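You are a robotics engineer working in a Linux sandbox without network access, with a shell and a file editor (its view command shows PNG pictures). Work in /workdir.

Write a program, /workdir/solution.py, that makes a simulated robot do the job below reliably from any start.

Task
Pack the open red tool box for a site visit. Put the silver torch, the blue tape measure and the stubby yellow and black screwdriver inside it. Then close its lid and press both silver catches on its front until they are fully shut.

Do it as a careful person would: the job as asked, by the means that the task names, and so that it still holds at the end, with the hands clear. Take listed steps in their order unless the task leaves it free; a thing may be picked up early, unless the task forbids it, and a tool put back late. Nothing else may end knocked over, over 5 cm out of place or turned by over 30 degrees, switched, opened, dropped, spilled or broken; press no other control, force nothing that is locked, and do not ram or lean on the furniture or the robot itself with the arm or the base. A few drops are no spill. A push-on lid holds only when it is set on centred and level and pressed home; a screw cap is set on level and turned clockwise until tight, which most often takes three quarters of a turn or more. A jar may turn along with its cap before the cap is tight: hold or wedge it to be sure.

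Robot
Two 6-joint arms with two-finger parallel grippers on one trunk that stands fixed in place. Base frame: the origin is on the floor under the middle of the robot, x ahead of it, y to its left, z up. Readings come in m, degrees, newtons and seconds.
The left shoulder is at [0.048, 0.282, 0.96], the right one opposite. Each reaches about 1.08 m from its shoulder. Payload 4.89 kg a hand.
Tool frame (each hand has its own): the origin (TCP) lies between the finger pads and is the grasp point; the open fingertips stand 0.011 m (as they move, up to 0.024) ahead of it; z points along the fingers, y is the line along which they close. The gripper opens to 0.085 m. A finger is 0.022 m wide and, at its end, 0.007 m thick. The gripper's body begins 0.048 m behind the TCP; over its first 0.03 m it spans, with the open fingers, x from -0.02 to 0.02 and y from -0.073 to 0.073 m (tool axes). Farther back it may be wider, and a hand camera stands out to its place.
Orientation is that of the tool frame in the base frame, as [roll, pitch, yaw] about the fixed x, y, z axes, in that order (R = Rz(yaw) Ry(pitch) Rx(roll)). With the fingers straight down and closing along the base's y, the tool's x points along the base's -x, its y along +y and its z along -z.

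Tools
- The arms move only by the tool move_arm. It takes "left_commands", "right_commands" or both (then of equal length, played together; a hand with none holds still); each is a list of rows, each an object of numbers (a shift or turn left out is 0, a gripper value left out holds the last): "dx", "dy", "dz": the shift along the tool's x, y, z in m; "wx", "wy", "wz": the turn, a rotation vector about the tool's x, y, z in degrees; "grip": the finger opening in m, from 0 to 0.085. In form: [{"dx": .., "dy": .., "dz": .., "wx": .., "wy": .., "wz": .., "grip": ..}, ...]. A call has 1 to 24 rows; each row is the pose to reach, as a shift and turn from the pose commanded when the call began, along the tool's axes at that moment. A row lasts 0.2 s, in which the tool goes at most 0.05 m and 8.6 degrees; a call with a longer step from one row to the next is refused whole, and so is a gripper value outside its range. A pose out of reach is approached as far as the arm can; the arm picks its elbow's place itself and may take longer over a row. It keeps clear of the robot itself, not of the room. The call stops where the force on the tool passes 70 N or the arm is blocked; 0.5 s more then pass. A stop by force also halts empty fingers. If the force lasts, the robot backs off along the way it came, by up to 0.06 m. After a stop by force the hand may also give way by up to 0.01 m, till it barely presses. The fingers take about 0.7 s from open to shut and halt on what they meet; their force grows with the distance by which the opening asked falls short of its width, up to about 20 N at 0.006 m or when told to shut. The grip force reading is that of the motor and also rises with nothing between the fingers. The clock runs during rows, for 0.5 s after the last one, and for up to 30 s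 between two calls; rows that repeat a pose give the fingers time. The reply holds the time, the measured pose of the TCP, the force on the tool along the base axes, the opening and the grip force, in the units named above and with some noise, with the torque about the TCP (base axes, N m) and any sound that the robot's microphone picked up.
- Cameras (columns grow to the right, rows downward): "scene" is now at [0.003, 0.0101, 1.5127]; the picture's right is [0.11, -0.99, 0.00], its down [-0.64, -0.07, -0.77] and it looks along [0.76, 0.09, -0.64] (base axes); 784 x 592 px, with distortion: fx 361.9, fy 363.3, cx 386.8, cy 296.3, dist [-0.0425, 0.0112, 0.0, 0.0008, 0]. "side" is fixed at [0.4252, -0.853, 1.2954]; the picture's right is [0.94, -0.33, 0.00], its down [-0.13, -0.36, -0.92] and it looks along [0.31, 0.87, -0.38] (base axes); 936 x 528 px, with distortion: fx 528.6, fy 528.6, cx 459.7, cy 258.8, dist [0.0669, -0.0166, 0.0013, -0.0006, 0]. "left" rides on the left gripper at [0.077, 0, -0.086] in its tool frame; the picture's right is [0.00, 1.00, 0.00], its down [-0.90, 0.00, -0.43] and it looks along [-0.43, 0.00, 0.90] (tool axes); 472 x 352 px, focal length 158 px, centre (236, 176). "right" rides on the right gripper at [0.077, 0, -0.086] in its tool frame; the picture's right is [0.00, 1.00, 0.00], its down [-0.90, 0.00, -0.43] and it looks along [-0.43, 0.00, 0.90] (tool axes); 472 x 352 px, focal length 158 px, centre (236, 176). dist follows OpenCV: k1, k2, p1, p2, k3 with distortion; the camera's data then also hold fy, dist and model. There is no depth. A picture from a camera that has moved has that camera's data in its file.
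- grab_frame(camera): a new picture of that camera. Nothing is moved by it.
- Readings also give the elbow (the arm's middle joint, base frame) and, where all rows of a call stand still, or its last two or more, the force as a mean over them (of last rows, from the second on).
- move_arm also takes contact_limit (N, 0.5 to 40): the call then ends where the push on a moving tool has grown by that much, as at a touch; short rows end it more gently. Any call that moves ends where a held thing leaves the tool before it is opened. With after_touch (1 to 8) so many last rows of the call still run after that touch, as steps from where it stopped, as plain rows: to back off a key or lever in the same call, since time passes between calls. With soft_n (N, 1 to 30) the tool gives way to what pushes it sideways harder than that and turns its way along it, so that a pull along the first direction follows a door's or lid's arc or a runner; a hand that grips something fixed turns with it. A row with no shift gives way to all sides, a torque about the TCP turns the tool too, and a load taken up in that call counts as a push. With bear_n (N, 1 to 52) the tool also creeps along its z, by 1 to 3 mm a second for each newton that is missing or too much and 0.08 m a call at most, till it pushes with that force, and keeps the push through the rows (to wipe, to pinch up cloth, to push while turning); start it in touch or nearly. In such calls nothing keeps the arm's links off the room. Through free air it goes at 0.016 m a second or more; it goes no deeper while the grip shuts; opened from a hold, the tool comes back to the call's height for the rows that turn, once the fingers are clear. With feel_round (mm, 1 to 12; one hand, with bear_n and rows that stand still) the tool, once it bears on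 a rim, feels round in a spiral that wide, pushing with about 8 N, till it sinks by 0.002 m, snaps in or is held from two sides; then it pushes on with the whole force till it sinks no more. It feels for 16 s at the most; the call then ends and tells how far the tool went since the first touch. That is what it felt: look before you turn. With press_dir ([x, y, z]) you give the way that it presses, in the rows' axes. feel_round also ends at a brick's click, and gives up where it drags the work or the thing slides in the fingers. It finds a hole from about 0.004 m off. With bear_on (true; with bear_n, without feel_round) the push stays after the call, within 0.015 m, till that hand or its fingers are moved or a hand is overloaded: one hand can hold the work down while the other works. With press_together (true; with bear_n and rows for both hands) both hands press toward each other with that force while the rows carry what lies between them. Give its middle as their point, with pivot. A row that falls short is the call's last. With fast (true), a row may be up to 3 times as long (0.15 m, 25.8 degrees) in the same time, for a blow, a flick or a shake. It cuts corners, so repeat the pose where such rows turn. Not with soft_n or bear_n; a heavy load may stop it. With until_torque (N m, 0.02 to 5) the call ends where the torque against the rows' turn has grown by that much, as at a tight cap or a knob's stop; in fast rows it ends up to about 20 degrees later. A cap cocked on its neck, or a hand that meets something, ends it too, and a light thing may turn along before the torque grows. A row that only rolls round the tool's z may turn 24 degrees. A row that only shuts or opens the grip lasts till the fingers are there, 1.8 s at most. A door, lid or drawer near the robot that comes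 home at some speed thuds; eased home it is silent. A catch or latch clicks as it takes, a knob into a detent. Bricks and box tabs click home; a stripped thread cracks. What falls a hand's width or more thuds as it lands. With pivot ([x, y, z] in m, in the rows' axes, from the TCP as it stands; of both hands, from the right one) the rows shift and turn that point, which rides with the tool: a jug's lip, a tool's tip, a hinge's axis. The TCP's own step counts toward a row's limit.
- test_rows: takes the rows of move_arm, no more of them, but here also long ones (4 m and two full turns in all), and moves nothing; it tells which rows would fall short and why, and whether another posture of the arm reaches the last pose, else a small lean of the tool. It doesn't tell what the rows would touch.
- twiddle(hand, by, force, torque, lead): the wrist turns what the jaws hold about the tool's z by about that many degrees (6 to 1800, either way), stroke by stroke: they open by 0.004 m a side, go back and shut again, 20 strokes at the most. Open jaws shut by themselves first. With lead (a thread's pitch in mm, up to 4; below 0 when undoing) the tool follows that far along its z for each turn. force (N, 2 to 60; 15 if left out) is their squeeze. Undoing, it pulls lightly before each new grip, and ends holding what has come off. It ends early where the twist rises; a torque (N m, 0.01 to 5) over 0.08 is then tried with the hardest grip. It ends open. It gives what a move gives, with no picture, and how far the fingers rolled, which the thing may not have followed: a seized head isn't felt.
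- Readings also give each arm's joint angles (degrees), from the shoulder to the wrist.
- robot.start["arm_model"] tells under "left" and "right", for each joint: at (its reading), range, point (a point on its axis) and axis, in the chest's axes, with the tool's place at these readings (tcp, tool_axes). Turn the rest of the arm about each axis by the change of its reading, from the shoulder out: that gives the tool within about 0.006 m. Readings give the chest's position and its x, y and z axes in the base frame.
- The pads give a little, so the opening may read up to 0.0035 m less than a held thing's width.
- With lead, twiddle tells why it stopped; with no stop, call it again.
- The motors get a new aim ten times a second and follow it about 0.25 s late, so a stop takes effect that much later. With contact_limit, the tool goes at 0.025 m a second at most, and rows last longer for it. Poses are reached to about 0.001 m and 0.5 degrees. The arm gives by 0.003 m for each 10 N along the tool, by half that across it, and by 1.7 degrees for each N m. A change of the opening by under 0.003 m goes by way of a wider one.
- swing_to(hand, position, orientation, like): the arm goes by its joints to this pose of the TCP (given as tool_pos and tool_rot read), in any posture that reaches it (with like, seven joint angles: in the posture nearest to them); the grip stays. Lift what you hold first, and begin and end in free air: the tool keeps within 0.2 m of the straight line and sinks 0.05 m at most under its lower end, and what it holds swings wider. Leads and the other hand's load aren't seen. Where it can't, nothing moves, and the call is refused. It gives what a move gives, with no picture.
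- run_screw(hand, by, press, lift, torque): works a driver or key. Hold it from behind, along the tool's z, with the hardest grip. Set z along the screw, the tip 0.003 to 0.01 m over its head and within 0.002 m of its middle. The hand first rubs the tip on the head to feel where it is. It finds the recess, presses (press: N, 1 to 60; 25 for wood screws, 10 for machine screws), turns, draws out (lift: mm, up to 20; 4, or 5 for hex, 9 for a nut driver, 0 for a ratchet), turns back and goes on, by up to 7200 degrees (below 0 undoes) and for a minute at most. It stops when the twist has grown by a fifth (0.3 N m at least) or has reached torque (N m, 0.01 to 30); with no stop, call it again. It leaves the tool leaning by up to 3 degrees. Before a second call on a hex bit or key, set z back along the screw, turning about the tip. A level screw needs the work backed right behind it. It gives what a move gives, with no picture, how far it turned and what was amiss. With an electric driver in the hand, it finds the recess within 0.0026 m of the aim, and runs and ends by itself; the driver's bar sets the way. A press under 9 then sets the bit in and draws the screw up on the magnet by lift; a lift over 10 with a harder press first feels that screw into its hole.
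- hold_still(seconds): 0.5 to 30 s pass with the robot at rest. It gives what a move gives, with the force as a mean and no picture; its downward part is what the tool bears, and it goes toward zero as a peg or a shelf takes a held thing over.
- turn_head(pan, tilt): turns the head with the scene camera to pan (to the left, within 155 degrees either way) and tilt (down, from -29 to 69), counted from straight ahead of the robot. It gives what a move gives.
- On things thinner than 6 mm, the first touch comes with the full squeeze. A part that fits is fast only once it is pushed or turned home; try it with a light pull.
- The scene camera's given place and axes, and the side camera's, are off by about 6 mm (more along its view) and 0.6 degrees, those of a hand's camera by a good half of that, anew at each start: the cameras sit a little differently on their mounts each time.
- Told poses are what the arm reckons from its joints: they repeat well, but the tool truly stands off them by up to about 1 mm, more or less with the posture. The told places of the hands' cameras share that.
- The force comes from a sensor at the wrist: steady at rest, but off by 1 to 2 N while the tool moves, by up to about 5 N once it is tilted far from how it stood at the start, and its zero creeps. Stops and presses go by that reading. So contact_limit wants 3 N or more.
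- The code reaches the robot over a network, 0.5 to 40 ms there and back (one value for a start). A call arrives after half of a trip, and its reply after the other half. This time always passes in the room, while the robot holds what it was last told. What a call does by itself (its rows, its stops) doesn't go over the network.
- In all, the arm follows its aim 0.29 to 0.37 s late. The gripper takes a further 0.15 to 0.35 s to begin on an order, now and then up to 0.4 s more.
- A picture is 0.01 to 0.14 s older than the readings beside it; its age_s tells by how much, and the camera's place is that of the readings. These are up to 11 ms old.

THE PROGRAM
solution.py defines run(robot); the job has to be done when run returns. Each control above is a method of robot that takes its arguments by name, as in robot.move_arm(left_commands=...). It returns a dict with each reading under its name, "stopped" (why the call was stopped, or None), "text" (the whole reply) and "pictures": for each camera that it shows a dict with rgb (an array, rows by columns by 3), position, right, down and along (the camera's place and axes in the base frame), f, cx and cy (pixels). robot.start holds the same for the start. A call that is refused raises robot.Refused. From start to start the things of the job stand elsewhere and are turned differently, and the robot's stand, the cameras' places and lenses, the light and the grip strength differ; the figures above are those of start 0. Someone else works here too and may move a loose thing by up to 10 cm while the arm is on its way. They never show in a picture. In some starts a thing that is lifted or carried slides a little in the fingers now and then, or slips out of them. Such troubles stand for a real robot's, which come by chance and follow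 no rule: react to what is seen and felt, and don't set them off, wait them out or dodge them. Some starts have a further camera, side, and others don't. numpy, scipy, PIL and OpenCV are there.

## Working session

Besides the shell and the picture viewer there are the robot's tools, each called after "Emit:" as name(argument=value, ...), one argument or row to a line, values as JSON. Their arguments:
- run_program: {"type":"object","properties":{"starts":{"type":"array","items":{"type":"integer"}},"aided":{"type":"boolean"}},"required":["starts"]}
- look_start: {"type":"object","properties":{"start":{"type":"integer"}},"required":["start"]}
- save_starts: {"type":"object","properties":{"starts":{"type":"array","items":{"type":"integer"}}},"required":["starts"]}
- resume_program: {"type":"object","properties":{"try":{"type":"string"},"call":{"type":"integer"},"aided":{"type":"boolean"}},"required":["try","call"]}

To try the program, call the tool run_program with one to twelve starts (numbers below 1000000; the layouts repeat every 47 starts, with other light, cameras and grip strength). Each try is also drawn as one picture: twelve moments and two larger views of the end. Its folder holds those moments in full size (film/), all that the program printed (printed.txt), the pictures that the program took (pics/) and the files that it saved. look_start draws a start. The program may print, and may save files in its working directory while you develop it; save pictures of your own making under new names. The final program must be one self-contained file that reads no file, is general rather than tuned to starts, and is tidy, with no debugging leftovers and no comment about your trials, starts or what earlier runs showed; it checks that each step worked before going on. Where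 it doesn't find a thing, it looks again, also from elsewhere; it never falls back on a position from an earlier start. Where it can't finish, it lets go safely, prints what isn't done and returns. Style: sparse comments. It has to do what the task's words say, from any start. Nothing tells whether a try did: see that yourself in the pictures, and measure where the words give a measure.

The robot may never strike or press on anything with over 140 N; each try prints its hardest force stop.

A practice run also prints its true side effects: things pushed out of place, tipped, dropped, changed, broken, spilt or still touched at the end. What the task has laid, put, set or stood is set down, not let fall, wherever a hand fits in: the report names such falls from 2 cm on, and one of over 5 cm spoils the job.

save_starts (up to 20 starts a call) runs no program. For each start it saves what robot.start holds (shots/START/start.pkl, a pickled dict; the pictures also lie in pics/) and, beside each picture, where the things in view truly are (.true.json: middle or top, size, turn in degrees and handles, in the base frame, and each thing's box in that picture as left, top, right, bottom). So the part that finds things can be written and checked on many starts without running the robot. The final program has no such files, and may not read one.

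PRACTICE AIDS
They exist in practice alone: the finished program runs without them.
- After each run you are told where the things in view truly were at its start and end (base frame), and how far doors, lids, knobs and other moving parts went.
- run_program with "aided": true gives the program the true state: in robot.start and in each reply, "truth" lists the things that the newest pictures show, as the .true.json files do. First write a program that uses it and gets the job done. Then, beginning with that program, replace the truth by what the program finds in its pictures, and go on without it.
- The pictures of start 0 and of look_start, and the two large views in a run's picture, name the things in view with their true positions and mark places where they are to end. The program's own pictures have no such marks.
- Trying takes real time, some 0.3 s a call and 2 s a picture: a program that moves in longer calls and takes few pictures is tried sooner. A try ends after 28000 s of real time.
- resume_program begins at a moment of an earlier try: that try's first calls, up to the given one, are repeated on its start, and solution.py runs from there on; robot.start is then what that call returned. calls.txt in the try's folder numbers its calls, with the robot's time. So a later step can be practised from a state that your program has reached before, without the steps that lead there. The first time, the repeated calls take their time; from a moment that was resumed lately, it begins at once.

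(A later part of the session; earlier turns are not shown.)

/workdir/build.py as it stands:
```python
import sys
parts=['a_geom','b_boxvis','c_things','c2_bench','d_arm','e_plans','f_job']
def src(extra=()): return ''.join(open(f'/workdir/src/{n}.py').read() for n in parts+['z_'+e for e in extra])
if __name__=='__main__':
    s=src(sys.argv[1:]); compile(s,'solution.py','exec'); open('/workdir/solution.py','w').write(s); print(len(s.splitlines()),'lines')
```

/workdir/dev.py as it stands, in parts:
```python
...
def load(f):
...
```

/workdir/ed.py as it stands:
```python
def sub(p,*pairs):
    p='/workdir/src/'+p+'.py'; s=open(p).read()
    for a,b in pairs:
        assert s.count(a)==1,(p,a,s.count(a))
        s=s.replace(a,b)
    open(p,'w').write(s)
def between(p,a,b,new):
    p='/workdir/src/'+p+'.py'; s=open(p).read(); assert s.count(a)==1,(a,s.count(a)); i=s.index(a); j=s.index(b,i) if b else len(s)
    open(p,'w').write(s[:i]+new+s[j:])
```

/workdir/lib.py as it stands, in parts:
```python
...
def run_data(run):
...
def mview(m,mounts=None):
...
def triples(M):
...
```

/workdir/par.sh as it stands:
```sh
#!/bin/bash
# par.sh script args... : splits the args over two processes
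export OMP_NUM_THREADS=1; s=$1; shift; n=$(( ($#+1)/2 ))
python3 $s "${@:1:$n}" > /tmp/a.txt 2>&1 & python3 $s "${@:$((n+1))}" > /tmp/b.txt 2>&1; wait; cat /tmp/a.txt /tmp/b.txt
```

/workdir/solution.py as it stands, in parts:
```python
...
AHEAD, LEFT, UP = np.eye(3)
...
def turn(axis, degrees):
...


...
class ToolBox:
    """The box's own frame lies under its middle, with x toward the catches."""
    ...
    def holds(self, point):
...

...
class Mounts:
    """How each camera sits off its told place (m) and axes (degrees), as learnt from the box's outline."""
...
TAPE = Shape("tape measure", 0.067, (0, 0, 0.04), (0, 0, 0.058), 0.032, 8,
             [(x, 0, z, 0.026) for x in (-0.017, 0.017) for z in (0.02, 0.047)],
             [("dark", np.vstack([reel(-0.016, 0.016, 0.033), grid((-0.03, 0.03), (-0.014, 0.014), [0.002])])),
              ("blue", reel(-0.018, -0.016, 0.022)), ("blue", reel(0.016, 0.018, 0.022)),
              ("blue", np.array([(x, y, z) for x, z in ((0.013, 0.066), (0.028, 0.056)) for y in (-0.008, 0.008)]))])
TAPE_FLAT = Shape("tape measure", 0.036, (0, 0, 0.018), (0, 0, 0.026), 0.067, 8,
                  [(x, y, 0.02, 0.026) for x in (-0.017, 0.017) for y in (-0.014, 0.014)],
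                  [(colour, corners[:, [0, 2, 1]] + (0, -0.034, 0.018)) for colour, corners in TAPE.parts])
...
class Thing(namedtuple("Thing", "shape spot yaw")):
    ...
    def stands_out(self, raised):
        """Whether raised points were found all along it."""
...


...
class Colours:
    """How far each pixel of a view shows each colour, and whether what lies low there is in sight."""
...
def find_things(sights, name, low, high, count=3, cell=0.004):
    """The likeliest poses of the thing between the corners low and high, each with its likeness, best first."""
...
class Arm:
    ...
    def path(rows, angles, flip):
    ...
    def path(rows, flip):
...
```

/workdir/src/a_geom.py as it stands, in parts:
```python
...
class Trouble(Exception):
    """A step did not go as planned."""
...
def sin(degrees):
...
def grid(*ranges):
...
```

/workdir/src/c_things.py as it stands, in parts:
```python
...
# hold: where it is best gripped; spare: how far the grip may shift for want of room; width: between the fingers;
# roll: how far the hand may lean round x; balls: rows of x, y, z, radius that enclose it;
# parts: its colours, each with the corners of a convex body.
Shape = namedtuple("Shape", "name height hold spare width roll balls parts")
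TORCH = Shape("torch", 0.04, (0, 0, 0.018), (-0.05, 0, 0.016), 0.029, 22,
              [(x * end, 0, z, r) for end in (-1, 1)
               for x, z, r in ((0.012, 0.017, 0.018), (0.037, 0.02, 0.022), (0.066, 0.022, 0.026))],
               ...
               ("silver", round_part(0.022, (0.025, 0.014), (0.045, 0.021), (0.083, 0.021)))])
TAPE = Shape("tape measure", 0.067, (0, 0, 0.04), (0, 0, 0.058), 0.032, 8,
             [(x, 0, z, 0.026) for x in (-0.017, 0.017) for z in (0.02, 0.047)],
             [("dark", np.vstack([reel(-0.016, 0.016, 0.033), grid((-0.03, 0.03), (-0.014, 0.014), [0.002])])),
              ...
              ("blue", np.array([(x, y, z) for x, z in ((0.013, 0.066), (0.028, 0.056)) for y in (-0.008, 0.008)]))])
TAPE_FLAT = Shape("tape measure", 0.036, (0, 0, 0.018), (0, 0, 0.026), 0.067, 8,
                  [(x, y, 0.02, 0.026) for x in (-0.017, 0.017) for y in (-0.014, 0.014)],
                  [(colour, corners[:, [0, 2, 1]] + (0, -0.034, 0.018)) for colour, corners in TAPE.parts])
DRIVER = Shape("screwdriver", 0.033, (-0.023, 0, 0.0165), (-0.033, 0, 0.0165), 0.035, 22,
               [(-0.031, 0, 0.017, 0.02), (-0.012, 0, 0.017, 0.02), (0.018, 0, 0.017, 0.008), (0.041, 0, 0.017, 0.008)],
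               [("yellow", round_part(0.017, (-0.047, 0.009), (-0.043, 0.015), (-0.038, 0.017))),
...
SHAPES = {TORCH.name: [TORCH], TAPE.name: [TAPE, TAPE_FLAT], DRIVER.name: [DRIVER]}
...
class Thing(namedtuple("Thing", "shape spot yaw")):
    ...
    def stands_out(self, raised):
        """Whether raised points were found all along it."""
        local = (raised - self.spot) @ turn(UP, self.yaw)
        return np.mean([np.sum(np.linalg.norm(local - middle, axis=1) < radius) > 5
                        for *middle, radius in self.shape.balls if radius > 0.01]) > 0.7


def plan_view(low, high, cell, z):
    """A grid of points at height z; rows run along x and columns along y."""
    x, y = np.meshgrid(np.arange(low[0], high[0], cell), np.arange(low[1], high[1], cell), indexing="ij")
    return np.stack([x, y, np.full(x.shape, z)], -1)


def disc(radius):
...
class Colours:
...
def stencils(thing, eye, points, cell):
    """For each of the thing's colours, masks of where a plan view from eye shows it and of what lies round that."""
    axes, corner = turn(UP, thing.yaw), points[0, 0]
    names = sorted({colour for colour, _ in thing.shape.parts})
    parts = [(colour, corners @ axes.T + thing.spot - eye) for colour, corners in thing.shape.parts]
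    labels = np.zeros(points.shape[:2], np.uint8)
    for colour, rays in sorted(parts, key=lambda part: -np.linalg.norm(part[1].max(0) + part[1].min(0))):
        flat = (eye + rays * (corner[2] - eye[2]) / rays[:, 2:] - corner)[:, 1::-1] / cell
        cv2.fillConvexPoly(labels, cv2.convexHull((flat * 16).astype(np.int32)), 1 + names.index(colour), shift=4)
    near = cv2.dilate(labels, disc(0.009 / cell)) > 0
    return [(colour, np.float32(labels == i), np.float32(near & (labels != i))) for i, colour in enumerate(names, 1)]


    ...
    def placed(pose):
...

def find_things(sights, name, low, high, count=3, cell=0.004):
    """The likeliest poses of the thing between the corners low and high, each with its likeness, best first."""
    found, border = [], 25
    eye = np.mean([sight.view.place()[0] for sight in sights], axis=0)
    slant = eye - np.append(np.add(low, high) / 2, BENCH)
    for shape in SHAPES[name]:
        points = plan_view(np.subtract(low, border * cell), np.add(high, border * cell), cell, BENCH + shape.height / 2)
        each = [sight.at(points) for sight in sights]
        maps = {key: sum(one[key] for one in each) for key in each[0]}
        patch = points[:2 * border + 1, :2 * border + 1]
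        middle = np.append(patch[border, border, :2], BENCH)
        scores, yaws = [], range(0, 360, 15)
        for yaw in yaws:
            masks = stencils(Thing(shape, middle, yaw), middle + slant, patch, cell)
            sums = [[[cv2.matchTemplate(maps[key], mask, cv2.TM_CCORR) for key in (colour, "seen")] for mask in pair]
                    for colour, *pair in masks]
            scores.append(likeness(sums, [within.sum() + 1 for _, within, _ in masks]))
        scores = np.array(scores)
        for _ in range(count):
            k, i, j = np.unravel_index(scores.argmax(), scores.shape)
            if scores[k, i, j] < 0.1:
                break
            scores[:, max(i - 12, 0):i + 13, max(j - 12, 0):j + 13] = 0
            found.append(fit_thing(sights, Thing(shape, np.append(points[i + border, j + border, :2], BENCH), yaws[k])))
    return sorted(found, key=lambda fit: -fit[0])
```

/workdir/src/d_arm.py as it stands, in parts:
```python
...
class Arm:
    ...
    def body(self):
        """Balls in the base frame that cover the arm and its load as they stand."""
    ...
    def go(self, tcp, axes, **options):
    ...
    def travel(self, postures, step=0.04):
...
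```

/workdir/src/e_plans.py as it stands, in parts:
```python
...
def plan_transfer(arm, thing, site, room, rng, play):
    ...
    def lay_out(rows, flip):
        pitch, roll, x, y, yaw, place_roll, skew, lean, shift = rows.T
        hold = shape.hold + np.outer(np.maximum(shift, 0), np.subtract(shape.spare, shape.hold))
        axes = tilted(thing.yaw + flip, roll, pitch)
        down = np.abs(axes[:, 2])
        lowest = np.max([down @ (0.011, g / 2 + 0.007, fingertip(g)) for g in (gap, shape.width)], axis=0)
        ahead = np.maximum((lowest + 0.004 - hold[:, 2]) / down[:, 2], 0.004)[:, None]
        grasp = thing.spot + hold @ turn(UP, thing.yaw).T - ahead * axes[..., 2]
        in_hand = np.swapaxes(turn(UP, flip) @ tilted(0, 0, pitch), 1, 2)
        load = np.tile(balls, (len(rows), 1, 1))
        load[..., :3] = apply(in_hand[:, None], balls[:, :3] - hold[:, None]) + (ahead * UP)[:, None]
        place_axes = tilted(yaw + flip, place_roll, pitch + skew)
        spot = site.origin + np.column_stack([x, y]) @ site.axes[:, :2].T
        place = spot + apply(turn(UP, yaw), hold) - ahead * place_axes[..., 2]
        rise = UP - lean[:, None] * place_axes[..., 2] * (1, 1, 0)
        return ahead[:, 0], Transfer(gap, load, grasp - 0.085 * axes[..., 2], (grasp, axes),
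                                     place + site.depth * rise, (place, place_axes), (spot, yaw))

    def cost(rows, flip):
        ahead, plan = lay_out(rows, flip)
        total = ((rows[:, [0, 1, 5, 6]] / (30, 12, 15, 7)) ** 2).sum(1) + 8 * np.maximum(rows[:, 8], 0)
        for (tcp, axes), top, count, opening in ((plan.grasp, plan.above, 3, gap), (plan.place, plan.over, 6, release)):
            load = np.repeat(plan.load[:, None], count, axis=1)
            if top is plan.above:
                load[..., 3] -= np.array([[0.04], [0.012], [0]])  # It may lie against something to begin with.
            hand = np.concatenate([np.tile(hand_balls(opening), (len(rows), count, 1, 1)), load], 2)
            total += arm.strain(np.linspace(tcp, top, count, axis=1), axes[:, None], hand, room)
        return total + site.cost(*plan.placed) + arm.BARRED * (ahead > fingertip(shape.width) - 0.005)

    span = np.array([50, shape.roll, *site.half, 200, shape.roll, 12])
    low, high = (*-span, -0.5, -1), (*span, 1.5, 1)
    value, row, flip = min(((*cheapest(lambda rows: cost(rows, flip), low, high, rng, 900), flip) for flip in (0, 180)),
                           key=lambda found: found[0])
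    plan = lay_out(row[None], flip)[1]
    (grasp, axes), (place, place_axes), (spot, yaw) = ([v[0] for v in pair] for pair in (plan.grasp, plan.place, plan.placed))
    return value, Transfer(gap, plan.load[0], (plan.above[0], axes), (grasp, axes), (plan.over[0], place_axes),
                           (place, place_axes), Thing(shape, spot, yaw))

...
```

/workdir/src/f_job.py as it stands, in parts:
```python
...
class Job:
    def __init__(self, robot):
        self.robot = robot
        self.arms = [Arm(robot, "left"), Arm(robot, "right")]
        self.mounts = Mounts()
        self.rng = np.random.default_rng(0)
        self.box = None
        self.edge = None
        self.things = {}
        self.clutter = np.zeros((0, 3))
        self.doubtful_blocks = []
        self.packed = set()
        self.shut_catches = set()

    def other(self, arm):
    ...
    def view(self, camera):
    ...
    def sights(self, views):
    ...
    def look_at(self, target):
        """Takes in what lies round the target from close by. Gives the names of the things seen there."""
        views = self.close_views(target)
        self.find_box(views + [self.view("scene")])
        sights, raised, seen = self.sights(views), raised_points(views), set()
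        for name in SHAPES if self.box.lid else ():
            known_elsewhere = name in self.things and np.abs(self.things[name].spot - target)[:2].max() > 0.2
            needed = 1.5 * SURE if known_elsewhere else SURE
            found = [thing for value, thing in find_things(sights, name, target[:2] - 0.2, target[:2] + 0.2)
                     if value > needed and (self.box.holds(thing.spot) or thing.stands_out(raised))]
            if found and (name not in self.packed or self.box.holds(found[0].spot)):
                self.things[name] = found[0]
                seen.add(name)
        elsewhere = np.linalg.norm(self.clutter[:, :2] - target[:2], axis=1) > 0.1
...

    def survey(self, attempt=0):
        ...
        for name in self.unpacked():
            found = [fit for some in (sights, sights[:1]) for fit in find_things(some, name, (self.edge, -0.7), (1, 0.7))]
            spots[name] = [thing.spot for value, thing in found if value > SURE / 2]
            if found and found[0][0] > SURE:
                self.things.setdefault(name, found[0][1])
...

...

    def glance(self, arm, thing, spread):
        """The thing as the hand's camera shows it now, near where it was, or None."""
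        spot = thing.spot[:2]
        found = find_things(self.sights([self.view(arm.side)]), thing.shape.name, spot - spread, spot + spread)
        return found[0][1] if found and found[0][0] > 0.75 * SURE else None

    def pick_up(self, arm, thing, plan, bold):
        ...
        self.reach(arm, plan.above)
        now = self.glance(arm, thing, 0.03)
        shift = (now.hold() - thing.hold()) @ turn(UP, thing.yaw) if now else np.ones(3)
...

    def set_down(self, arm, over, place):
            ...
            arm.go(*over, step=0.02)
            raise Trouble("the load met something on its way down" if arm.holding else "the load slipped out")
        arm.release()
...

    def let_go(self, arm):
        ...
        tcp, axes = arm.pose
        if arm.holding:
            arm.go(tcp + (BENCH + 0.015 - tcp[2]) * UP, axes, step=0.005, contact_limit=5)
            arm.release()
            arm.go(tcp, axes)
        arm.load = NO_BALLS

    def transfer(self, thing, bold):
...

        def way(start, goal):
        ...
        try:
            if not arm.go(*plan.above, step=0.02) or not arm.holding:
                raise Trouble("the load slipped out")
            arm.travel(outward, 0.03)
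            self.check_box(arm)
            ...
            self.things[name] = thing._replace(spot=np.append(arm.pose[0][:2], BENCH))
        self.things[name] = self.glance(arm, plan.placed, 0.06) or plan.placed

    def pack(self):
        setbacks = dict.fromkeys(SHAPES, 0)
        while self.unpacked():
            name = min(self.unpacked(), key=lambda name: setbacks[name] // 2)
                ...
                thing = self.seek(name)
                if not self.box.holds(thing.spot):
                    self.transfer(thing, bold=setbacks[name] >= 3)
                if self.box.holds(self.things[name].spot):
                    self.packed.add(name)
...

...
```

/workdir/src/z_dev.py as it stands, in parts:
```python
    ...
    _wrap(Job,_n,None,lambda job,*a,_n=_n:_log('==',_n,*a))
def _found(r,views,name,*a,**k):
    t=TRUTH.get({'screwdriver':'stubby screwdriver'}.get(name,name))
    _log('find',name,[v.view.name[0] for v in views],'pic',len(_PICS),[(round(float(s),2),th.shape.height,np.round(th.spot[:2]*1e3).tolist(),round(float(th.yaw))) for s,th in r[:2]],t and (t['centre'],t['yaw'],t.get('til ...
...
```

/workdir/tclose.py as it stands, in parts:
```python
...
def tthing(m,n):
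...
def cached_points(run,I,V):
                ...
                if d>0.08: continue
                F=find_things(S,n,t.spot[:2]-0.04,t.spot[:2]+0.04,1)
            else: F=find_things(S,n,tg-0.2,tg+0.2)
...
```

```bash
cd /workdir && cat > ttape.py <<'E'
from tclose import *
for run in sys.argv[1:]:
    M=run_data(run); R=[]
    for I in triples(M):
        m=M[I[-1]]; box=ToolBox(*m['box']); t=tthing(m,'tape measure')
        if not box.lid or not t: continue
        tg=np.array(m['target'])[:2]
        if np.abs(t.spot[:2]-tg).max()>0.16: continue
        mo=Mounts(); mo.error=M[min(I[-1]+2,len(M)-1)]['mounts']
        V=[mview(M[i],mo) for i in I]; S=[Colours(v,box) for v in V]
        P=cached_points(run,I,V)
        F=find_things(S,'tape measure',tg-0.2,tg+0.2)
        R.append((run,os.path.basename(m['file'])[:3],(t.shape.height,t.spot,t.yaw),box.holds(t.spot),P,[(v,f.shape.height,f.spot,f.yaw) for v,f in F]))
    pickle.dump(R,open(f'/tmp/tp_{run}.pkl','wb'))
E
time ./par.sh ttape.py $(cd runs; ls -d 020_* 019_* | shuf --random-source=/workdir/solution.py)
cat > ttape2.py <<'E'
from lib import *
for f in sorted(glob.glob('/tmp/tp_*.pkl')):
    for run,pic,t,inb,P,F in pickle.load(open(f,'rb')):
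        o=f"{run[:3]}s{run[9:]}:{pic} {'B' if inb else ' '} true {'up' if t[0]>.05 else 'FLAT'} |"
        for v,h,spot,yaw in F[:3]:
            if v<0.28: continue
            th=Thing(TAPE if h>.05 else TAPE_FLAT,spot,yaw)
            loc=(P-spot)@turn(UP,yaw); near=loc[np.hypot(loc[:,0],loc[:,1])<0.028]
            top=np.percentile(near[:,2],92)*1e3 if len(near) else 0
            o+=f" {v:.2f} {'up' if h>.05 else 'fl'} e{np.linalg.norm((spot-t[1])[:2])*1e3:.0f} top{top:.0f} n{len(near)} {int(th.stands_out(P))} |"
        print(o)
E
python3 ttape2.py
```

```text
019s123:040   true up | 0.63 up e2 top65 n148 1 |
019s123:132 B true up | 0.52 up e2 top70 n137 1 |
019s25:041   true up | 0.64 up e3 top64 n148 1 |
019s25:096 B true up | 0.51 up e5 top70 n132 1 |
019s27:013   true up | 0.49 up e5 top58 n112 1 | 0.49 up e5 top58 n112 1 |
019s27:031   true up | 0.50 up e5 top64 n104 1 | 0.49 up e5 top64 n100 1 |
019s27:102   true up | 0.56 up e6 top64 n146 1 |
019s27:135   true up | 0.62 up e2 top70 n159 1 |
019s27:183 B true up | 0.48 up e2 top70 n113 1 |
019s33:012   true up | 0.45 up e8 top64 n163 1 | 0.29 fl e5 top64 n199 1 |
019s33:040   true up | 0.60 up e2 top70 n157 1 |
019s33:122 B true up | 0.48 up e3 top70 n130 1 |
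019s47:012   true up | 0.54 up e3 top64 n135 1 |
019s47:040   true up | 0.60 up e4 top64 n152 1 |
019s47:095 B true up | 0.42 up e4 top70 n118 0 |
019s49:040   true up | 0.58 up e4 top64 n149 1 |
019s49:096 B true up | 0.41 up e2 top70 n132 1 |
019s51:040   true up | 0.65 up e3 top70 n166 1 |
019s51:124 B true up | 0.51 up e6 top70 n139 1 |
019s57:012   true up | 0.66 up e0 top70 n166 1 | 0.37 up e41 top70 n131 1 |
019s57:040   true up | 0.64 up e3 top70 n161 1 |
019s57:094 B true up | 0.58 up e2 top70 n144 1 |
019s71:013   true up | 0.58 up e1 top64 n153 1 |
019s71:041   true up | 0.61 up e1 top64 n170 1 |
019s71:096 B true up | 0.57 up e2 top70 n161 1 |
019s75:012   true up | 0.33 up e36 top64 n75 0 |
019s75:040   true up | 0.58 up e5 top64 n164 1 |
019s75:098 B true up | 0.51 up e4 top70 n158 1 |
019s77:013   true up | 0.63 up e4 top70 n154 1 |
019s77:041   true up | 0.61 up e2 top64 n165 1 |
019s77:096 B true up | 0.45 up e2 top70 n162 1 |
019s79:013   true up | 0.58 up e5 top70 n151 1 |
019s79:021   true up | 0.56 up e5 top70 n130 1 |
019s79:049   true up | 0.64 up e2 top64 n138 1 |
019s79:108 B true up | 0.35 up e6 top70 n54 1 |
020s0:012   true up | 0.56 up e3 top64 n124 1 |
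020s0:031   true up | 0.42 up e40 top64 n121 1 |
020s0:039   true up | 0.39 up e43 top58 n132 1 |
020s0:061   true up | 0.62 up e1 top64 n133 1 |
020s0:083 B true FLAT | 0.41 fl e4 top46 n124 1 | 0.30 up e34 top41 n111 1 |
020s0:171 B true FLAT | 0.42 fl e2 top40 n138 1 | 0.29 up e43 top40 n108 1 |
020s10:012   true up | 0.62 up e8 top58 n181 1 |
020s10:062   true up | 0.61 up e1 top64 n170 1 |
020s10:084   true FLAT | 0.48 up e37 top136 n129 1 | 0.47 up e35 top136 n115 1 | 0.33 fl e3 top34 n111 1 |
020s10:092   true FLAT | 0.50 up e36 top136 n98 1 | 0.47 up e38 top136 n103 1 | 0.32 fl e3 top34 n98 1 |
020s10:167   true FLAT | 0.51 up e36 top136 n129 1 | 0.45 up e35 top136 n134 1 | 0.34 fl e4 top40 n138 1 |
020s10:181   true FLAT | 0.52 up e37 top136 n128 1 | 0.43 up e35 top136 n154 1 | 0.34 fl e6 top39 n140 1 |
020s10:198   true FLAT | 0.51 up e36 top136 n135 1 | 0.40 up e33 top136 n145 1 | 0.35 fl e5 top34 n127 1 |
020s10:215   true FLAT | 0.51 up e36 top136 n121 1 | 0.45 up e35 top136 n134 1 | 0.35 fl e4 top34 n119 1 |
020s10:232   true FLAT | 0.51 up e37 top136 n122 1 | 0.43 up e34 top136 n127 1 | 0.35 fl e4 top40 n112 1 |
020s10:249   true FLAT | 0.48 up e36 top136 n126 1 | 0.43 up e36 top136 n148 1 | 0.36 fl e4 top40 n123 1 |
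020s12:013   true up | 0.45 up e7 top70 n126 1 | 0.33 up e35 top64 n66 1 |
020s12:029   true up |
020s12:047   true up | 0.60 up e3 top64 n149 1 |
020s12:084   true FLAT | 0.38 up e30 top34 n140 1 | 0.34 up e35 top40 n102 1 | 0.32 fl e2 top40 n154 1 |
020s12:102   true FLAT | 0.39 fl e4 top40 n122 1 | 0.30 up e25 top34 n112 1 | 0.29 up e35 top40 n66 1 |
020s12:118   true FLAT | 0.37 fl e2 top40 n155 1 | 0.34 up e37 top40 n79 1 | 0.31 up e37 top34 n126 1 |
020s12:202   true FLAT | 0.39 fl e3 top34 n138 1 | 0.36 up e41 top34 n114 1 | 0.35 up e36 top34 n81 1 |
020s12:226   true FLAT | 0.35 up e29 top34 n133 1 | 0.34 up e33 top40 n108 1 | 0.33 fl e2 top40 n131 1 |
020s12:241   true FLAT | 0.36 up e30 top34 n149 1 | 0.34 fl e2 top34 n116 1 | 0.33 up e35 top34 n93 1 |
020s12:261   true FLAT | 0.40 fl e4 top40 n123 1 | 0.29 up e24 top34 n101 1 |
020s12:275   true FLAT | 0.37 fl e3 top40 n113 1 | 0.35 up e37 top40 n65 1 | 0.34 up e39 top34 n116 1 |
020s12:295   true FLAT | 0.36 up e34 top40 n107 1 | 0.35 up e30 top34 n147 1 | 0.32 fl e2 top40 n152 1 |
020s12:314   true FLAT | 0.36 up e37 top34 n81 1 | 0.32 up e25 top34 n125 1 | 0.32 fl e1 top34 n133 1 |
020s12:333   true FLAT | 0.43 fl e3 top40 n148 1 | 0.29 up e32 top34 n115 1 |
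020s12:369   true FLAT | 0.45 fl e5 top34 n108 1 | 0.30 up e21 top34 n61 1 | 0.28 up e33 top34 n123 1 |
020s12:386   true FLAT | 0.45 fl e4 top34 n131 1 | 0.36 up e34 top34 n90 1 |
020s12:409   true FLAT | 0.37 fl e4 top34 n158 1 | 0.32 up e44 top46 n64 1 |
020s12:425   true FLAT | 0.42 fl e2 top40 n162 1 | 0.37 up e31 top34 n127 1 |
020s12:441   true FLAT | 0.41 fl e2 top34 n106 1 | 0.34 up e34 top46 n104 1 | 0.31 up e31 top34 n89 1 |
020s12:458   true FLAT | 0.40 fl e3 top34 n138 1 | 0.33 up e34 top52 n128 1 | 0.31 up e29 top34 n115 1 |
020s14:012   true up | 0.55 up e3 top70 n167 1 |
020s14:070   true up | 0.61 up e2 top67 n158 1 |
020s14:094 B true FLAT | 0.38 up e7 top76 n172 1 | 0.29 up e204 top106 n99 0 |
020s14:102 B true FLAT | 0.30 up e5 top76 n165 0 |
020s14:115 B true FLAT | 0.32 up e5 top76 n148 1 |
020s14:122 B true FLAT | 0.34 up e10 top76 n139 1 |
020s14:129 B true FLAT | 0.31 up e5 top76 n163 0 |
020s14:139 B true FLAT | 0.35 up e34 top136 n134 0 | 0.32 fl e53 top142 n117 0 |
020s14:148 B true FLAT | 0.35 up e5 top82 n159 0 |
020s14:239 B true FLAT |
020s14:246 B true FLAT | 0.32 up e7 top76 n146 1 |
020s14:257 B true FLAT | 0.31 up e10 top76 n145 1 |
020s14:264 B true FLAT | 0.32 up e6 top80 n156 0 |
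020s14:273 B true FLAT | 0.34 fl e52 top136 n129 0 | 0.29 up e22 top136 n133 0 |
020s14:281 B true FLAT | 0.34 up e6 top76 n145 1 |
020s22:073   true up | 0.60 up e1 top64 n147 1 |
020s22:094   true up | 0.63 up e1 top64 n160 1 |
020s22:163 B true up | 0.55 up e2 top70 n171 1 |
020s24:013   true up | 0.58 up e2 top64 n170 1 | 0.57 up e2 top64 n170 1 |
020s24:026   true up | 0.60 up e2 top70 n147 1 | 0.60 up e2 top70 n150 1 |
020s24:056   true up | 0.63 up e1 top64 n159 1 |
020s24:079 B true FLAT | 0.41 up e14 top76 n151 0 |
020s24:142 B true FLAT |
020s24:168 B true FLAT | 0.39 up e10 top76 n178 1 |
020s28:012   true up | 0.47 up e4 top64 n147 1 |
020s28:046   true up | 0.61 up e3 top64 n152 1 |
020s28:069   true FLAT | 0.41 fl e5 top34 n138 1 | 0.32 up e37 top34 n103 1 | 0.31 up e28 top34 n95 1 |
020s28:077   true FLAT | 0.38 fl e4 top34 n158 1 | 0.31 up e303 top106 n206 0 | 0.30 up e38 top34 n108 1 |
020s28:127   true FLAT | 0.38 fl e3 top34 n165 1 | 0.29 up e32 top34 n102 1 |
020s28:153 B true FLAT | 0.42 fl e2 top40 n144 1 |
020s8:057   true up | 0.58 up e2 top67 n183 1 |
020s8:079   true FLAT | 0.41 fl e3 top34 n112 1 | 0.31 up e8 top34 n116 1 |
020s8:158 B true FLAT | 0.41 fl e3 top46 n136 1 | 0.36 up e3 top46 n137 1 |
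real	3m23.936s
user	5m15.760s
sys	0m19.039s
```

```bash
cd /workdir && python3 -c "
import glob,cv2,numpy as np
f=[x for x in sorted(glob.glob('runs/020_start12/pics/*.png')) if '/000_' not in x]
cv2.imwrite('v/t.png',np.hstack([cv2.resize(cv2.imread(f[i])[60:260,130:340],None,fx=3,fy=3) for i in (36,40)]))"
```

```text
(no output)
```

View /workdir/v/t.png

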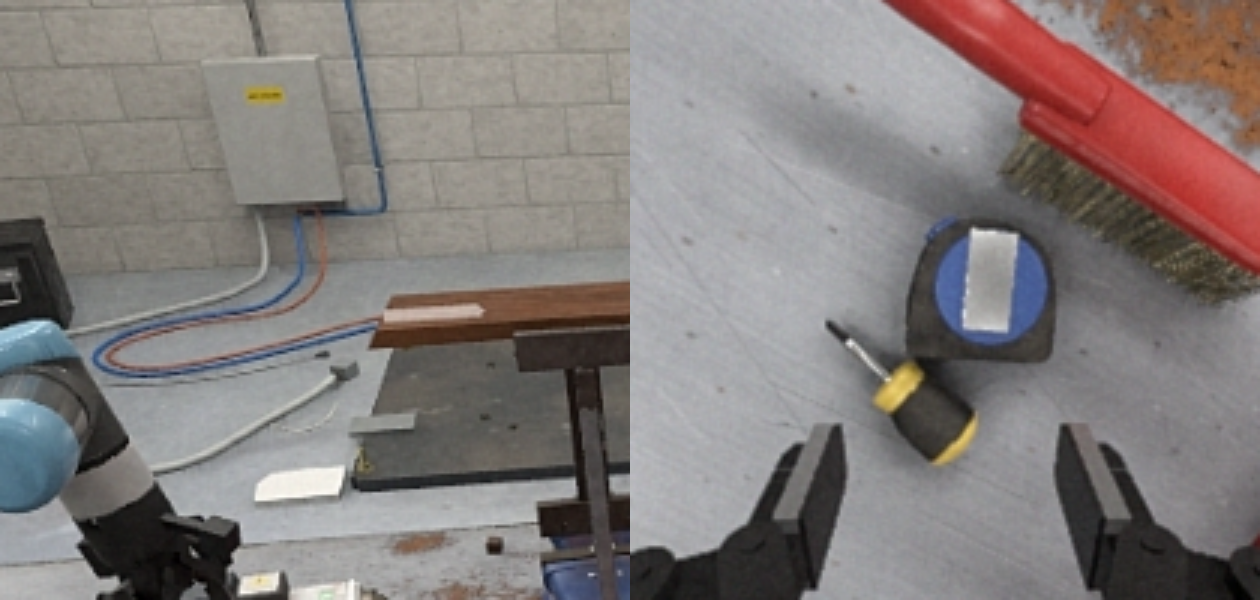

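```bash
cd /workdir && cp -r src old/src_before_clip && cat > /tmp/e.py <<'E'
from ed import sub, between
sub('c_things',
("""# roll: how far the hand may lean round x; balls: rows of x, y, z, radius that enclose it;
# parts: its colours, each with the corners of a convex body.
Shape = namedtuple("Shape", "name height hold spare width roll balls parts")""",
"""# roll, swivel: how far the hand may turn round x and z; balls: rows of x, y, z, radius that enclose it;
# parts: its colours (None for any), each with the corners of a convex body.
Shape = namedtuple("Shape", "name height hold spare width roll swivel balls parts")"""),
("0.029, 22,\n","0.029, 22, 0,\n"),
("0.032, 8,\n","0.032, 8, 0,\n"),
("0.067, 8,\n","0.067, 8, 90,\n"),
("0.035, 22,\n","0.035, 22, 0,\n"),
("""+ (0, -0.034, 0.018)) for colour, corners in TAPE.parts])""",
"""+ (0, -0.034, 0.018)) for colour, corners in TAPE.parts]
                  + [(None, grid((-0.01, 0.01), (-0.021, 0.021), [0.039]))])"""),
("""    names = sorted({colour for colour, _ in thing.shape.parts})
""","""    names = sorted({colour for colour, _ in thing.shape.parts if colour})
"""),
("""        cv2.fillConvexPoly(labels, cv2.convexHull((flat * 16).astype(np.int32)), 1 + names.index(colour), shift=4)
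    near = cv2.dilate(labels, disc(0.009 / cell)) > 0
""","""        cv2.fillConvexPoly(labels, cv2.convexHull((flat * 16).astype(np.int32)), 1 + [*names, None].index(colour), shift=4)
    near = (cv2.dilate(labels, disc(0.009 / cell)) > 0) & (labels <= len(names))
"""),
("def find_things(sights, name, low","def find_things(sights, shapes, low"),
("    for shape in SHAPES[name]:\n        points","    for shape in shapes:\n        points"),
)
between('c_things','        """Whether raised points were found','\n\ndef plan_view','''        """Whether raised points were found all along it and near its top."""
        local = (raised - self.spot) @ turn(UP, self.yaw)
        balls = np.array([ball for ball in self.shape.balls if ball[3] > 0.01])
        inside = np.linalg.norm(local[:, None] - balls[:, :3], axis=2) < balls[:, 3]
        return np.mean(inside.sum(0) > 5) > 0.7 and np.sum(local[inside.any(1), 2] > self.shape.height - 0.019) > 8
''')
sub('e_plans',
("""        pitch, roll, x, y, yaw, place_roll, skew, lean, shift = rows.T
""","""        pitch, roll, x, y, yaw, place_roll, skew, swivel, lean, shift = rows.T
        flip = flip + swivel
"""),
("total = ((rows[:, [0, 1, 5, 6]] / (30, 12, 15, 7)) ** 2).sum(1) + 8 * np.maximum(rows[:, 8], 0)",
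 "total = ((rows[:, [0, 1, 5, 6]] / (30, 12, 15, 7)) ** 2).sum(1) + 2 * sin(2 * rows[:, 7]) ** 2\n        total += 8 * np.maximum(rows[:, 9], 0)"),
("200, shape.roll, 12])","200, shape.roll, 12, shape.swivel])"),
)
sub('f_job',
("find_things(sights, name, target","find_things(sights, SHAPES[name], target"),
("""            found = [fit for some in (sights, sights[:1]) for fit in find_things(some, name, (self.edge, -0.7), (1, 0.7))]
""","""            found = [fit for some in (sights, sights[:1])
                     for fit in find_things(some, SHAPES[name], (self.edge, -0.7), (1, 0.7))]
"""),
("""    def glance(self, arm, thing, spread):
        \"\"\"The thing as the hand's camera shows it now, near where it was, or None.\"\"\"
        spot = thing.spot[:2]
        found = find_things(self.sights([self.view(arm.side)]), thing.shape.name, spot - spread, spot + spread)
""","""    def glance(self, arm, shapes, spot, spread):
        \"\"\"The thing that the hand's camera now shows near the spot, or None.\"\"\"
        found = find_things(self.sights([self.view(arm.side)]), shapes, spot[:2] - spread, spot[:2] + spread)
"""),
("self.glance(arm, thing, 0.03)","self.glance(arm, [thing.shape], thing.spot, 0.03)"),
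("self.glance(arm, plan.placed, 0.06)","self.glance(arm, SHAPES[name], plan.placed.spot, 0.06)"),
)
sub('z_dev',("def _found(r,views,name,*a,**k):\n","def _found(r,views,shapes,*a,**k):\n    name=shapes[0].name\n"))
E
PYTHONPATH=. python3 /tmp/e.py; sed -i 's/find_things(S,n,/find_things(S,SHAPES[n],/' tclose.py; sed -i "s/find_things(S,'tape measure',/find_things(S,SHAPES['tape measure'],/" ttape.py
cat > ttop.py <<'E'
from tclose import *
for run in sys.argv[1:]:
    M=run_data(run); o=''
    for I in triples(M):
        m=M[I[-1]]; box=ToolBox(*m['box'])
        if not box.lid: continue
        tg=np.array(m['target'])[:2]
        for n in SHAPES:
            t=tthing(m,n)
            if not t or box.holds(t.spot) or np.abs(t.spot[:2]-tg).max()>0.1: continue
            mo=Mounts(); mo.error=M[min(I[-1]+2,len(M)-1)]['mounts']
            V=[mview(M[i],mo) for i in I]; P=cached_points(run,I,V)
            local=(P-t.spot)@turn(UP,t.yaw); balls=np.array([b for b in t.shape.balls if b[3]>0.01])
            inside=np.linalg.norm(local[:,None]-balls[:,:3],axis=2)<balls[:,3]
            o+=f" {n[:2]}{np.sum(local[inside.any(1),2]>t.shape.height-0.019)}{'' if t.stands_out(P) else '!'}"
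    print(run,o)
E
./par.sh ttop.py $(cd runs; ls -d 018_* 019_*); time ./par.sh ttape.py 020_start10 020_start0 020_start8 020_start28 020_start12 019_start33 019_start27 020_start22;  python3 ttape2.py | grep "020s\(10\|0\|8\|28\|12\|22\):\|019s\(33\|27\)"
```

```text
018_start12  to241 to268 sc103 ta118 ta105 sc105 sc98
018_start14  to286 ta134 ta105 sc104
018_start16  to168 ta130 sc101
018_start17  to255 ta115 sc103 sc103 sc96 sc102
018_start18  to273 to205 ta113 sc105
018_start19  to292 ta127 sc111
018_start20  to234 ta113 sc117
018_start21  to273 ta104 sc103 sc99
018_start22  to311 ta128 sc100 sc117
018_start23  to258 to268 ta112 ta123 ta131 sc117
019_start123  to274 ta124 sc109 sc108
019_start25  to259 ta102 sc110
019_start27  to252 to237 to254 to257 sc93 ta112 ta115 sc114 sc100
019_start33  to272 ta120 sc93 sc118 sc113
019_start47  to286 ta111 sc102
019_start49  to282 ta123 sc105
019_start51  to307 ta122 sc100 sc93
019_start57  to291 ta111 sc81
019_start71  to273 ta112 sc104
019_start75  to268 ta102 sc88
019_start77  to279 ta124 ta121 sc95
019_start79  to300 to268 ta119 sc116
019s27:013   true up | 0.49 up e5 top58 n112 1 | 0.49 up e5 top58 n112 1 | 0.30 fl e8 top58 n107 1 |
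019s27:031   true up | 0.50 up e5 top64 n104 1 | 0.49 up e5 top64 n100 1 | 0.31 fl e8 top64 n101 1 |
019s27:102   true up | 0.56 up e6 top64 n146 1 |
019s27:135   true up | 0.62 up e2 top70 n159 1 |
019s27:183 B true up | 0.48 up e2 top70 n113 1 |
019s33:012   true up | 0.45 up e8 top64 n163 1 | 0.30 fl e6 top64 n207 1 |
019s33:040   true up | 0.60 up e2 top70 n157 1 |
019s33:122 B true up | 0.48 up e3 top70 n130 1 |
020s0:012   true up | 0.56 up e3 top64 n124 1 | 0.32 fl e7 top64 n121 1 |
020s0:031   true up | 0.42 up e40 top64 n121 1 | 0.28 fl e6 top64 n100 0 |
020s0:039   true up | 0.39 up e43 top58 n132 1 |
020s0:061   true up | 0.62 up e1 top64 n133 1 |
020s0:083 B true FLAT | 0.65 fl e2 top46 n120 1 | 0.30 up e34 top41 n111 0 |
020s0:171 B true FLAT | 0.66 fl e2 top40 n143 1 | 0.29 up e43 top40 n108 0 |
020s10:012   true up | 0.62 up e8 top58 n181 1 | 0.31 fl e12 top58 n171 1 |
020s10:062   true up | 0.61 up e1 top64 n170 1 |
020s10:084   true FLAT | 0.48 up e37 top136 n129 0 | 0.47 up e35 top136 n115 0 | 0.45 fl e2 top34 n112 1 |
020s10:092   true FLAT | 0.50 up e36 top136 n98 0 | 0.47 up e38 top136 n103 0 | 0.42 fl e1 top34 n95 1 |
020s10:167   true FLAT | 0.51 up e36 top136 n129 0 | 0.46 fl e2 top40 n142 1 | 0.45 up e35 top136 n134 0 |
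020s10:181   true FLAT | 0.52 up e37 top136 n128 0 | 0.46 fl e2 top40 n142 1 | 0.43 up e35 top136 n154 0 |
020s10:198   true FLAT | 0.51 up e36 top136 n135 0 | 0.48 fl e3 top34 n133 1 | 0.40 up e33 top136 n145 0 |
020s10:215   true FLAT | 0.51 up e36 top136 n121 0 | 0.46 fl e2 top34 n117 1 | 0.45 up e35 top136 n134 0 |
020s10:232   true FLAT | 0.51 up e37 top136 n122 0 | 0.47 fl e2 top40 n107 1 | 0.43 up e34 top136 n127 0 |
020s10:249   true FLAT | 0.48 up e36 top136 n126 0 | 0.48 fl e3 top40 n118 1 | 0.43 up e36 top136 n148 0 |
020s12:013   true up | 0.45 up e7 top70 n126 1 | 0.33 up e35 top64 n66 1 |
020s12:029   true up |
020s12:047   true up | 0.60 up e3 top64 n149 1 |
020s12:084   true FLAT | 0.43 fl e3 top40 n151 1 | 0.38 up e30 top34 n140 0 | 0.34 up e35 top40 n102 0 |
020s12:102   true FLAT | 0.55 fl e2 top40 n117 1 | 0.30 up e25 top34 n112 0 | 0.29 up e35 top40 n66 0 |
020s12:118   true FLAT | 0.51 fl e1 top40 n147 1 | 0.34 up e37 top40 n79 0 | 0.31 up e37 top34 n126 0 |
020s12:202   true FLAT | 0.53 fl e1 top34 n136 1 | 0.36 up e41 top34 n114 0 | 0.35 up e36 top34 n81 0 |
020s12:226   true FLAT | 0.45 fl e0 top40 n129 1 | 0.35 up e29 top34 n133 0 | 0.34 up e33 top40 n108 0 |
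020s12:241   true FLAT | 0.47 fl e0 top34 n111 1 | 0.36 up e30 top34 n149 0 | 0.33 up e35 top34 n93 1 |
020s12:261   true FLAT | 0.57 fl e2 top40 n127 1 | 0.29 up e24 top34 n101 0 |
020s12:275   true FLAT | 0.49 fl e2 top40 n121 1 | 0.35 up e37 top40 n65 0 | 0.34 up e39 top34 n116 0 |
020s12:295   true FLAT | 0.45 fl e1 top40 n150 1 | 0.36 up e34 top40 n107 1 | 0.35 up e30 top34 n147 0 |
020s12:314   true FLAT | 0.43 fl e1 top34 n136 1 | 0.36 up e37 top34 n81 0 | 0.32 up e25 top34 n125 0 |
020s12:333   true FLAT | 0.63 fl e2 top40 n149 1 | 0.29 up e32 top34 n115 0 |
020s12:369   true FLAT | 0.64 fl e4 top34 n103 1 | 0.30 up e21 top34 n61 0 | 0.28 up e33 top34 n123 0 |
020s12:386   true FLAT | 0.63 fl e3 top34 n124 1 | 0.36 up e34 top34 n90 1 |
020s12:409   true FLAT | 0.58 fl e2 top34 n150 1 | 0.32 up e44 top46 n64 0 |
020s12:425   true FLAT | 0.63 fl e3 top40 n179 1 | 0.37 up e31 top34 n127 1 |
020s12:441   true FLAT | 0.61 fl e1 top34 n109 1 | 0.34 up e34 top46 n104 1 | 0.31 up e31 top34 n89 0 |
020s12:458   true FLAT | 0.60 fl e1 top34 n135 1 | 0.33 up e34 top52 n128 1 | 0.31 up e29 top34 n115 0 |
020s22:073   true up | 0.60 up e1 top64 n147 1 |
020s22:094   true up | 0.63 up e1 top64 n160 1 |
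020s22:163 B true up | 0.55 up e2 top70 n171 1 | 0.30 fl e1 top70 n160 1 |
020s28:012   true up | 0.47 up e4 top64 n147 1 | 0.32 fl e4 top64 n131 1 |
020s28:046   true up | 0.61 up e3 top64 n152 1 |
020s28:069   true FLAT | 0.58 fl e5 top34 n135 1 | 0.32 up e37 top34 n103 0 | 0.31 up e28 top34 n95 0 |
020s28:077   true FLAT | 0.56 fl e4 top34 n156 1 | 0.31 up e303 top106 n206 0 | 0.30 up e38 top34 n108 0 |
020s28:127   true FLAT | 0.57 fl e3 top34 n164 1 | 0.29 up e32 top34 n102 0 |
020s28:153 B true FLAT | 0.64 fl e2 top40 n141 1 |
020s8:057   true up | 0.58 up e2 top67 n183 1 |
020s8:079   true FLAT | 0.54 fl e4 top34 n112 1 | 0.31 up e8 top34 n116 0 |
020s8:158 B true FLAT | 0.62 fl e1 top46 n131 1 | 0.36 up e3 top46 n137 0 |
real	0m27.835s
user	0m50.454s
sys	0m0.182s
```

```bash
cd /workdir && cat > /tmp/e.py <<'E'
from ed import sub, between
sub('c_things',("self.shape.height - 0.019) > 8","self.shape.height - 0.019) > 25"))
sub('f_job',
("""        self.packed = set()
""","""        self.packed = set()
        self.slipped = set()
"""),
("""            if not arm.go(*plan.above, step=0.02) or not arm.holding:
                raise Trouble("the load slipped out")
""","""            if not arm.go(*plan.above, step=0.02) or not arm.holding:
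                raise Trouble(f"the {name} did not come up")
"""),
("""            if arm.holding:
                arm.travel(way(arm.pose, plan.above), 0.03)
                self.set_down(arm, plan.above, plan.grasp)
            raise
""","""            if not arm.holding:
                self.slipped.add(name)
                raise Trouble(f"the {name} slipped out of the fingers") from None
            arm.travel(way(arm.pose, plan.above), 0.03)
            self.set_down(arm, plan.above, plan.grasp)
            raise
"""),
("""raise Trouble("the load met something on its way down" if arm.holding else "the load slipped out")""",
"""raise Trouble("the load did not reach its place")"""),
("""    def pack(self):
""","""    def pack(self):
        \"\"\"What has slipped into the box is laid in its proper place too, if the hand can get at it.\"\"\"
"""),
("""                if not self.box.holds(thing.spot):
                    self.transfer(thing, bold=setbacks[name] >= 3)
""","""                inside = self.box.holds(thing.spot)
                if not inside or name in self.slipped:
                    self.slipped.discard(name)
                    self.transfer(thing._replace(spot=thing.spot + inside * ToolBox.SHEET * UP), bold=setbacks[name] >= 3)
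"""))
E
PYTHONPATH=. python3 /tmp/e.py; python3 build.py dev fault
```

```text
1544 lines
```

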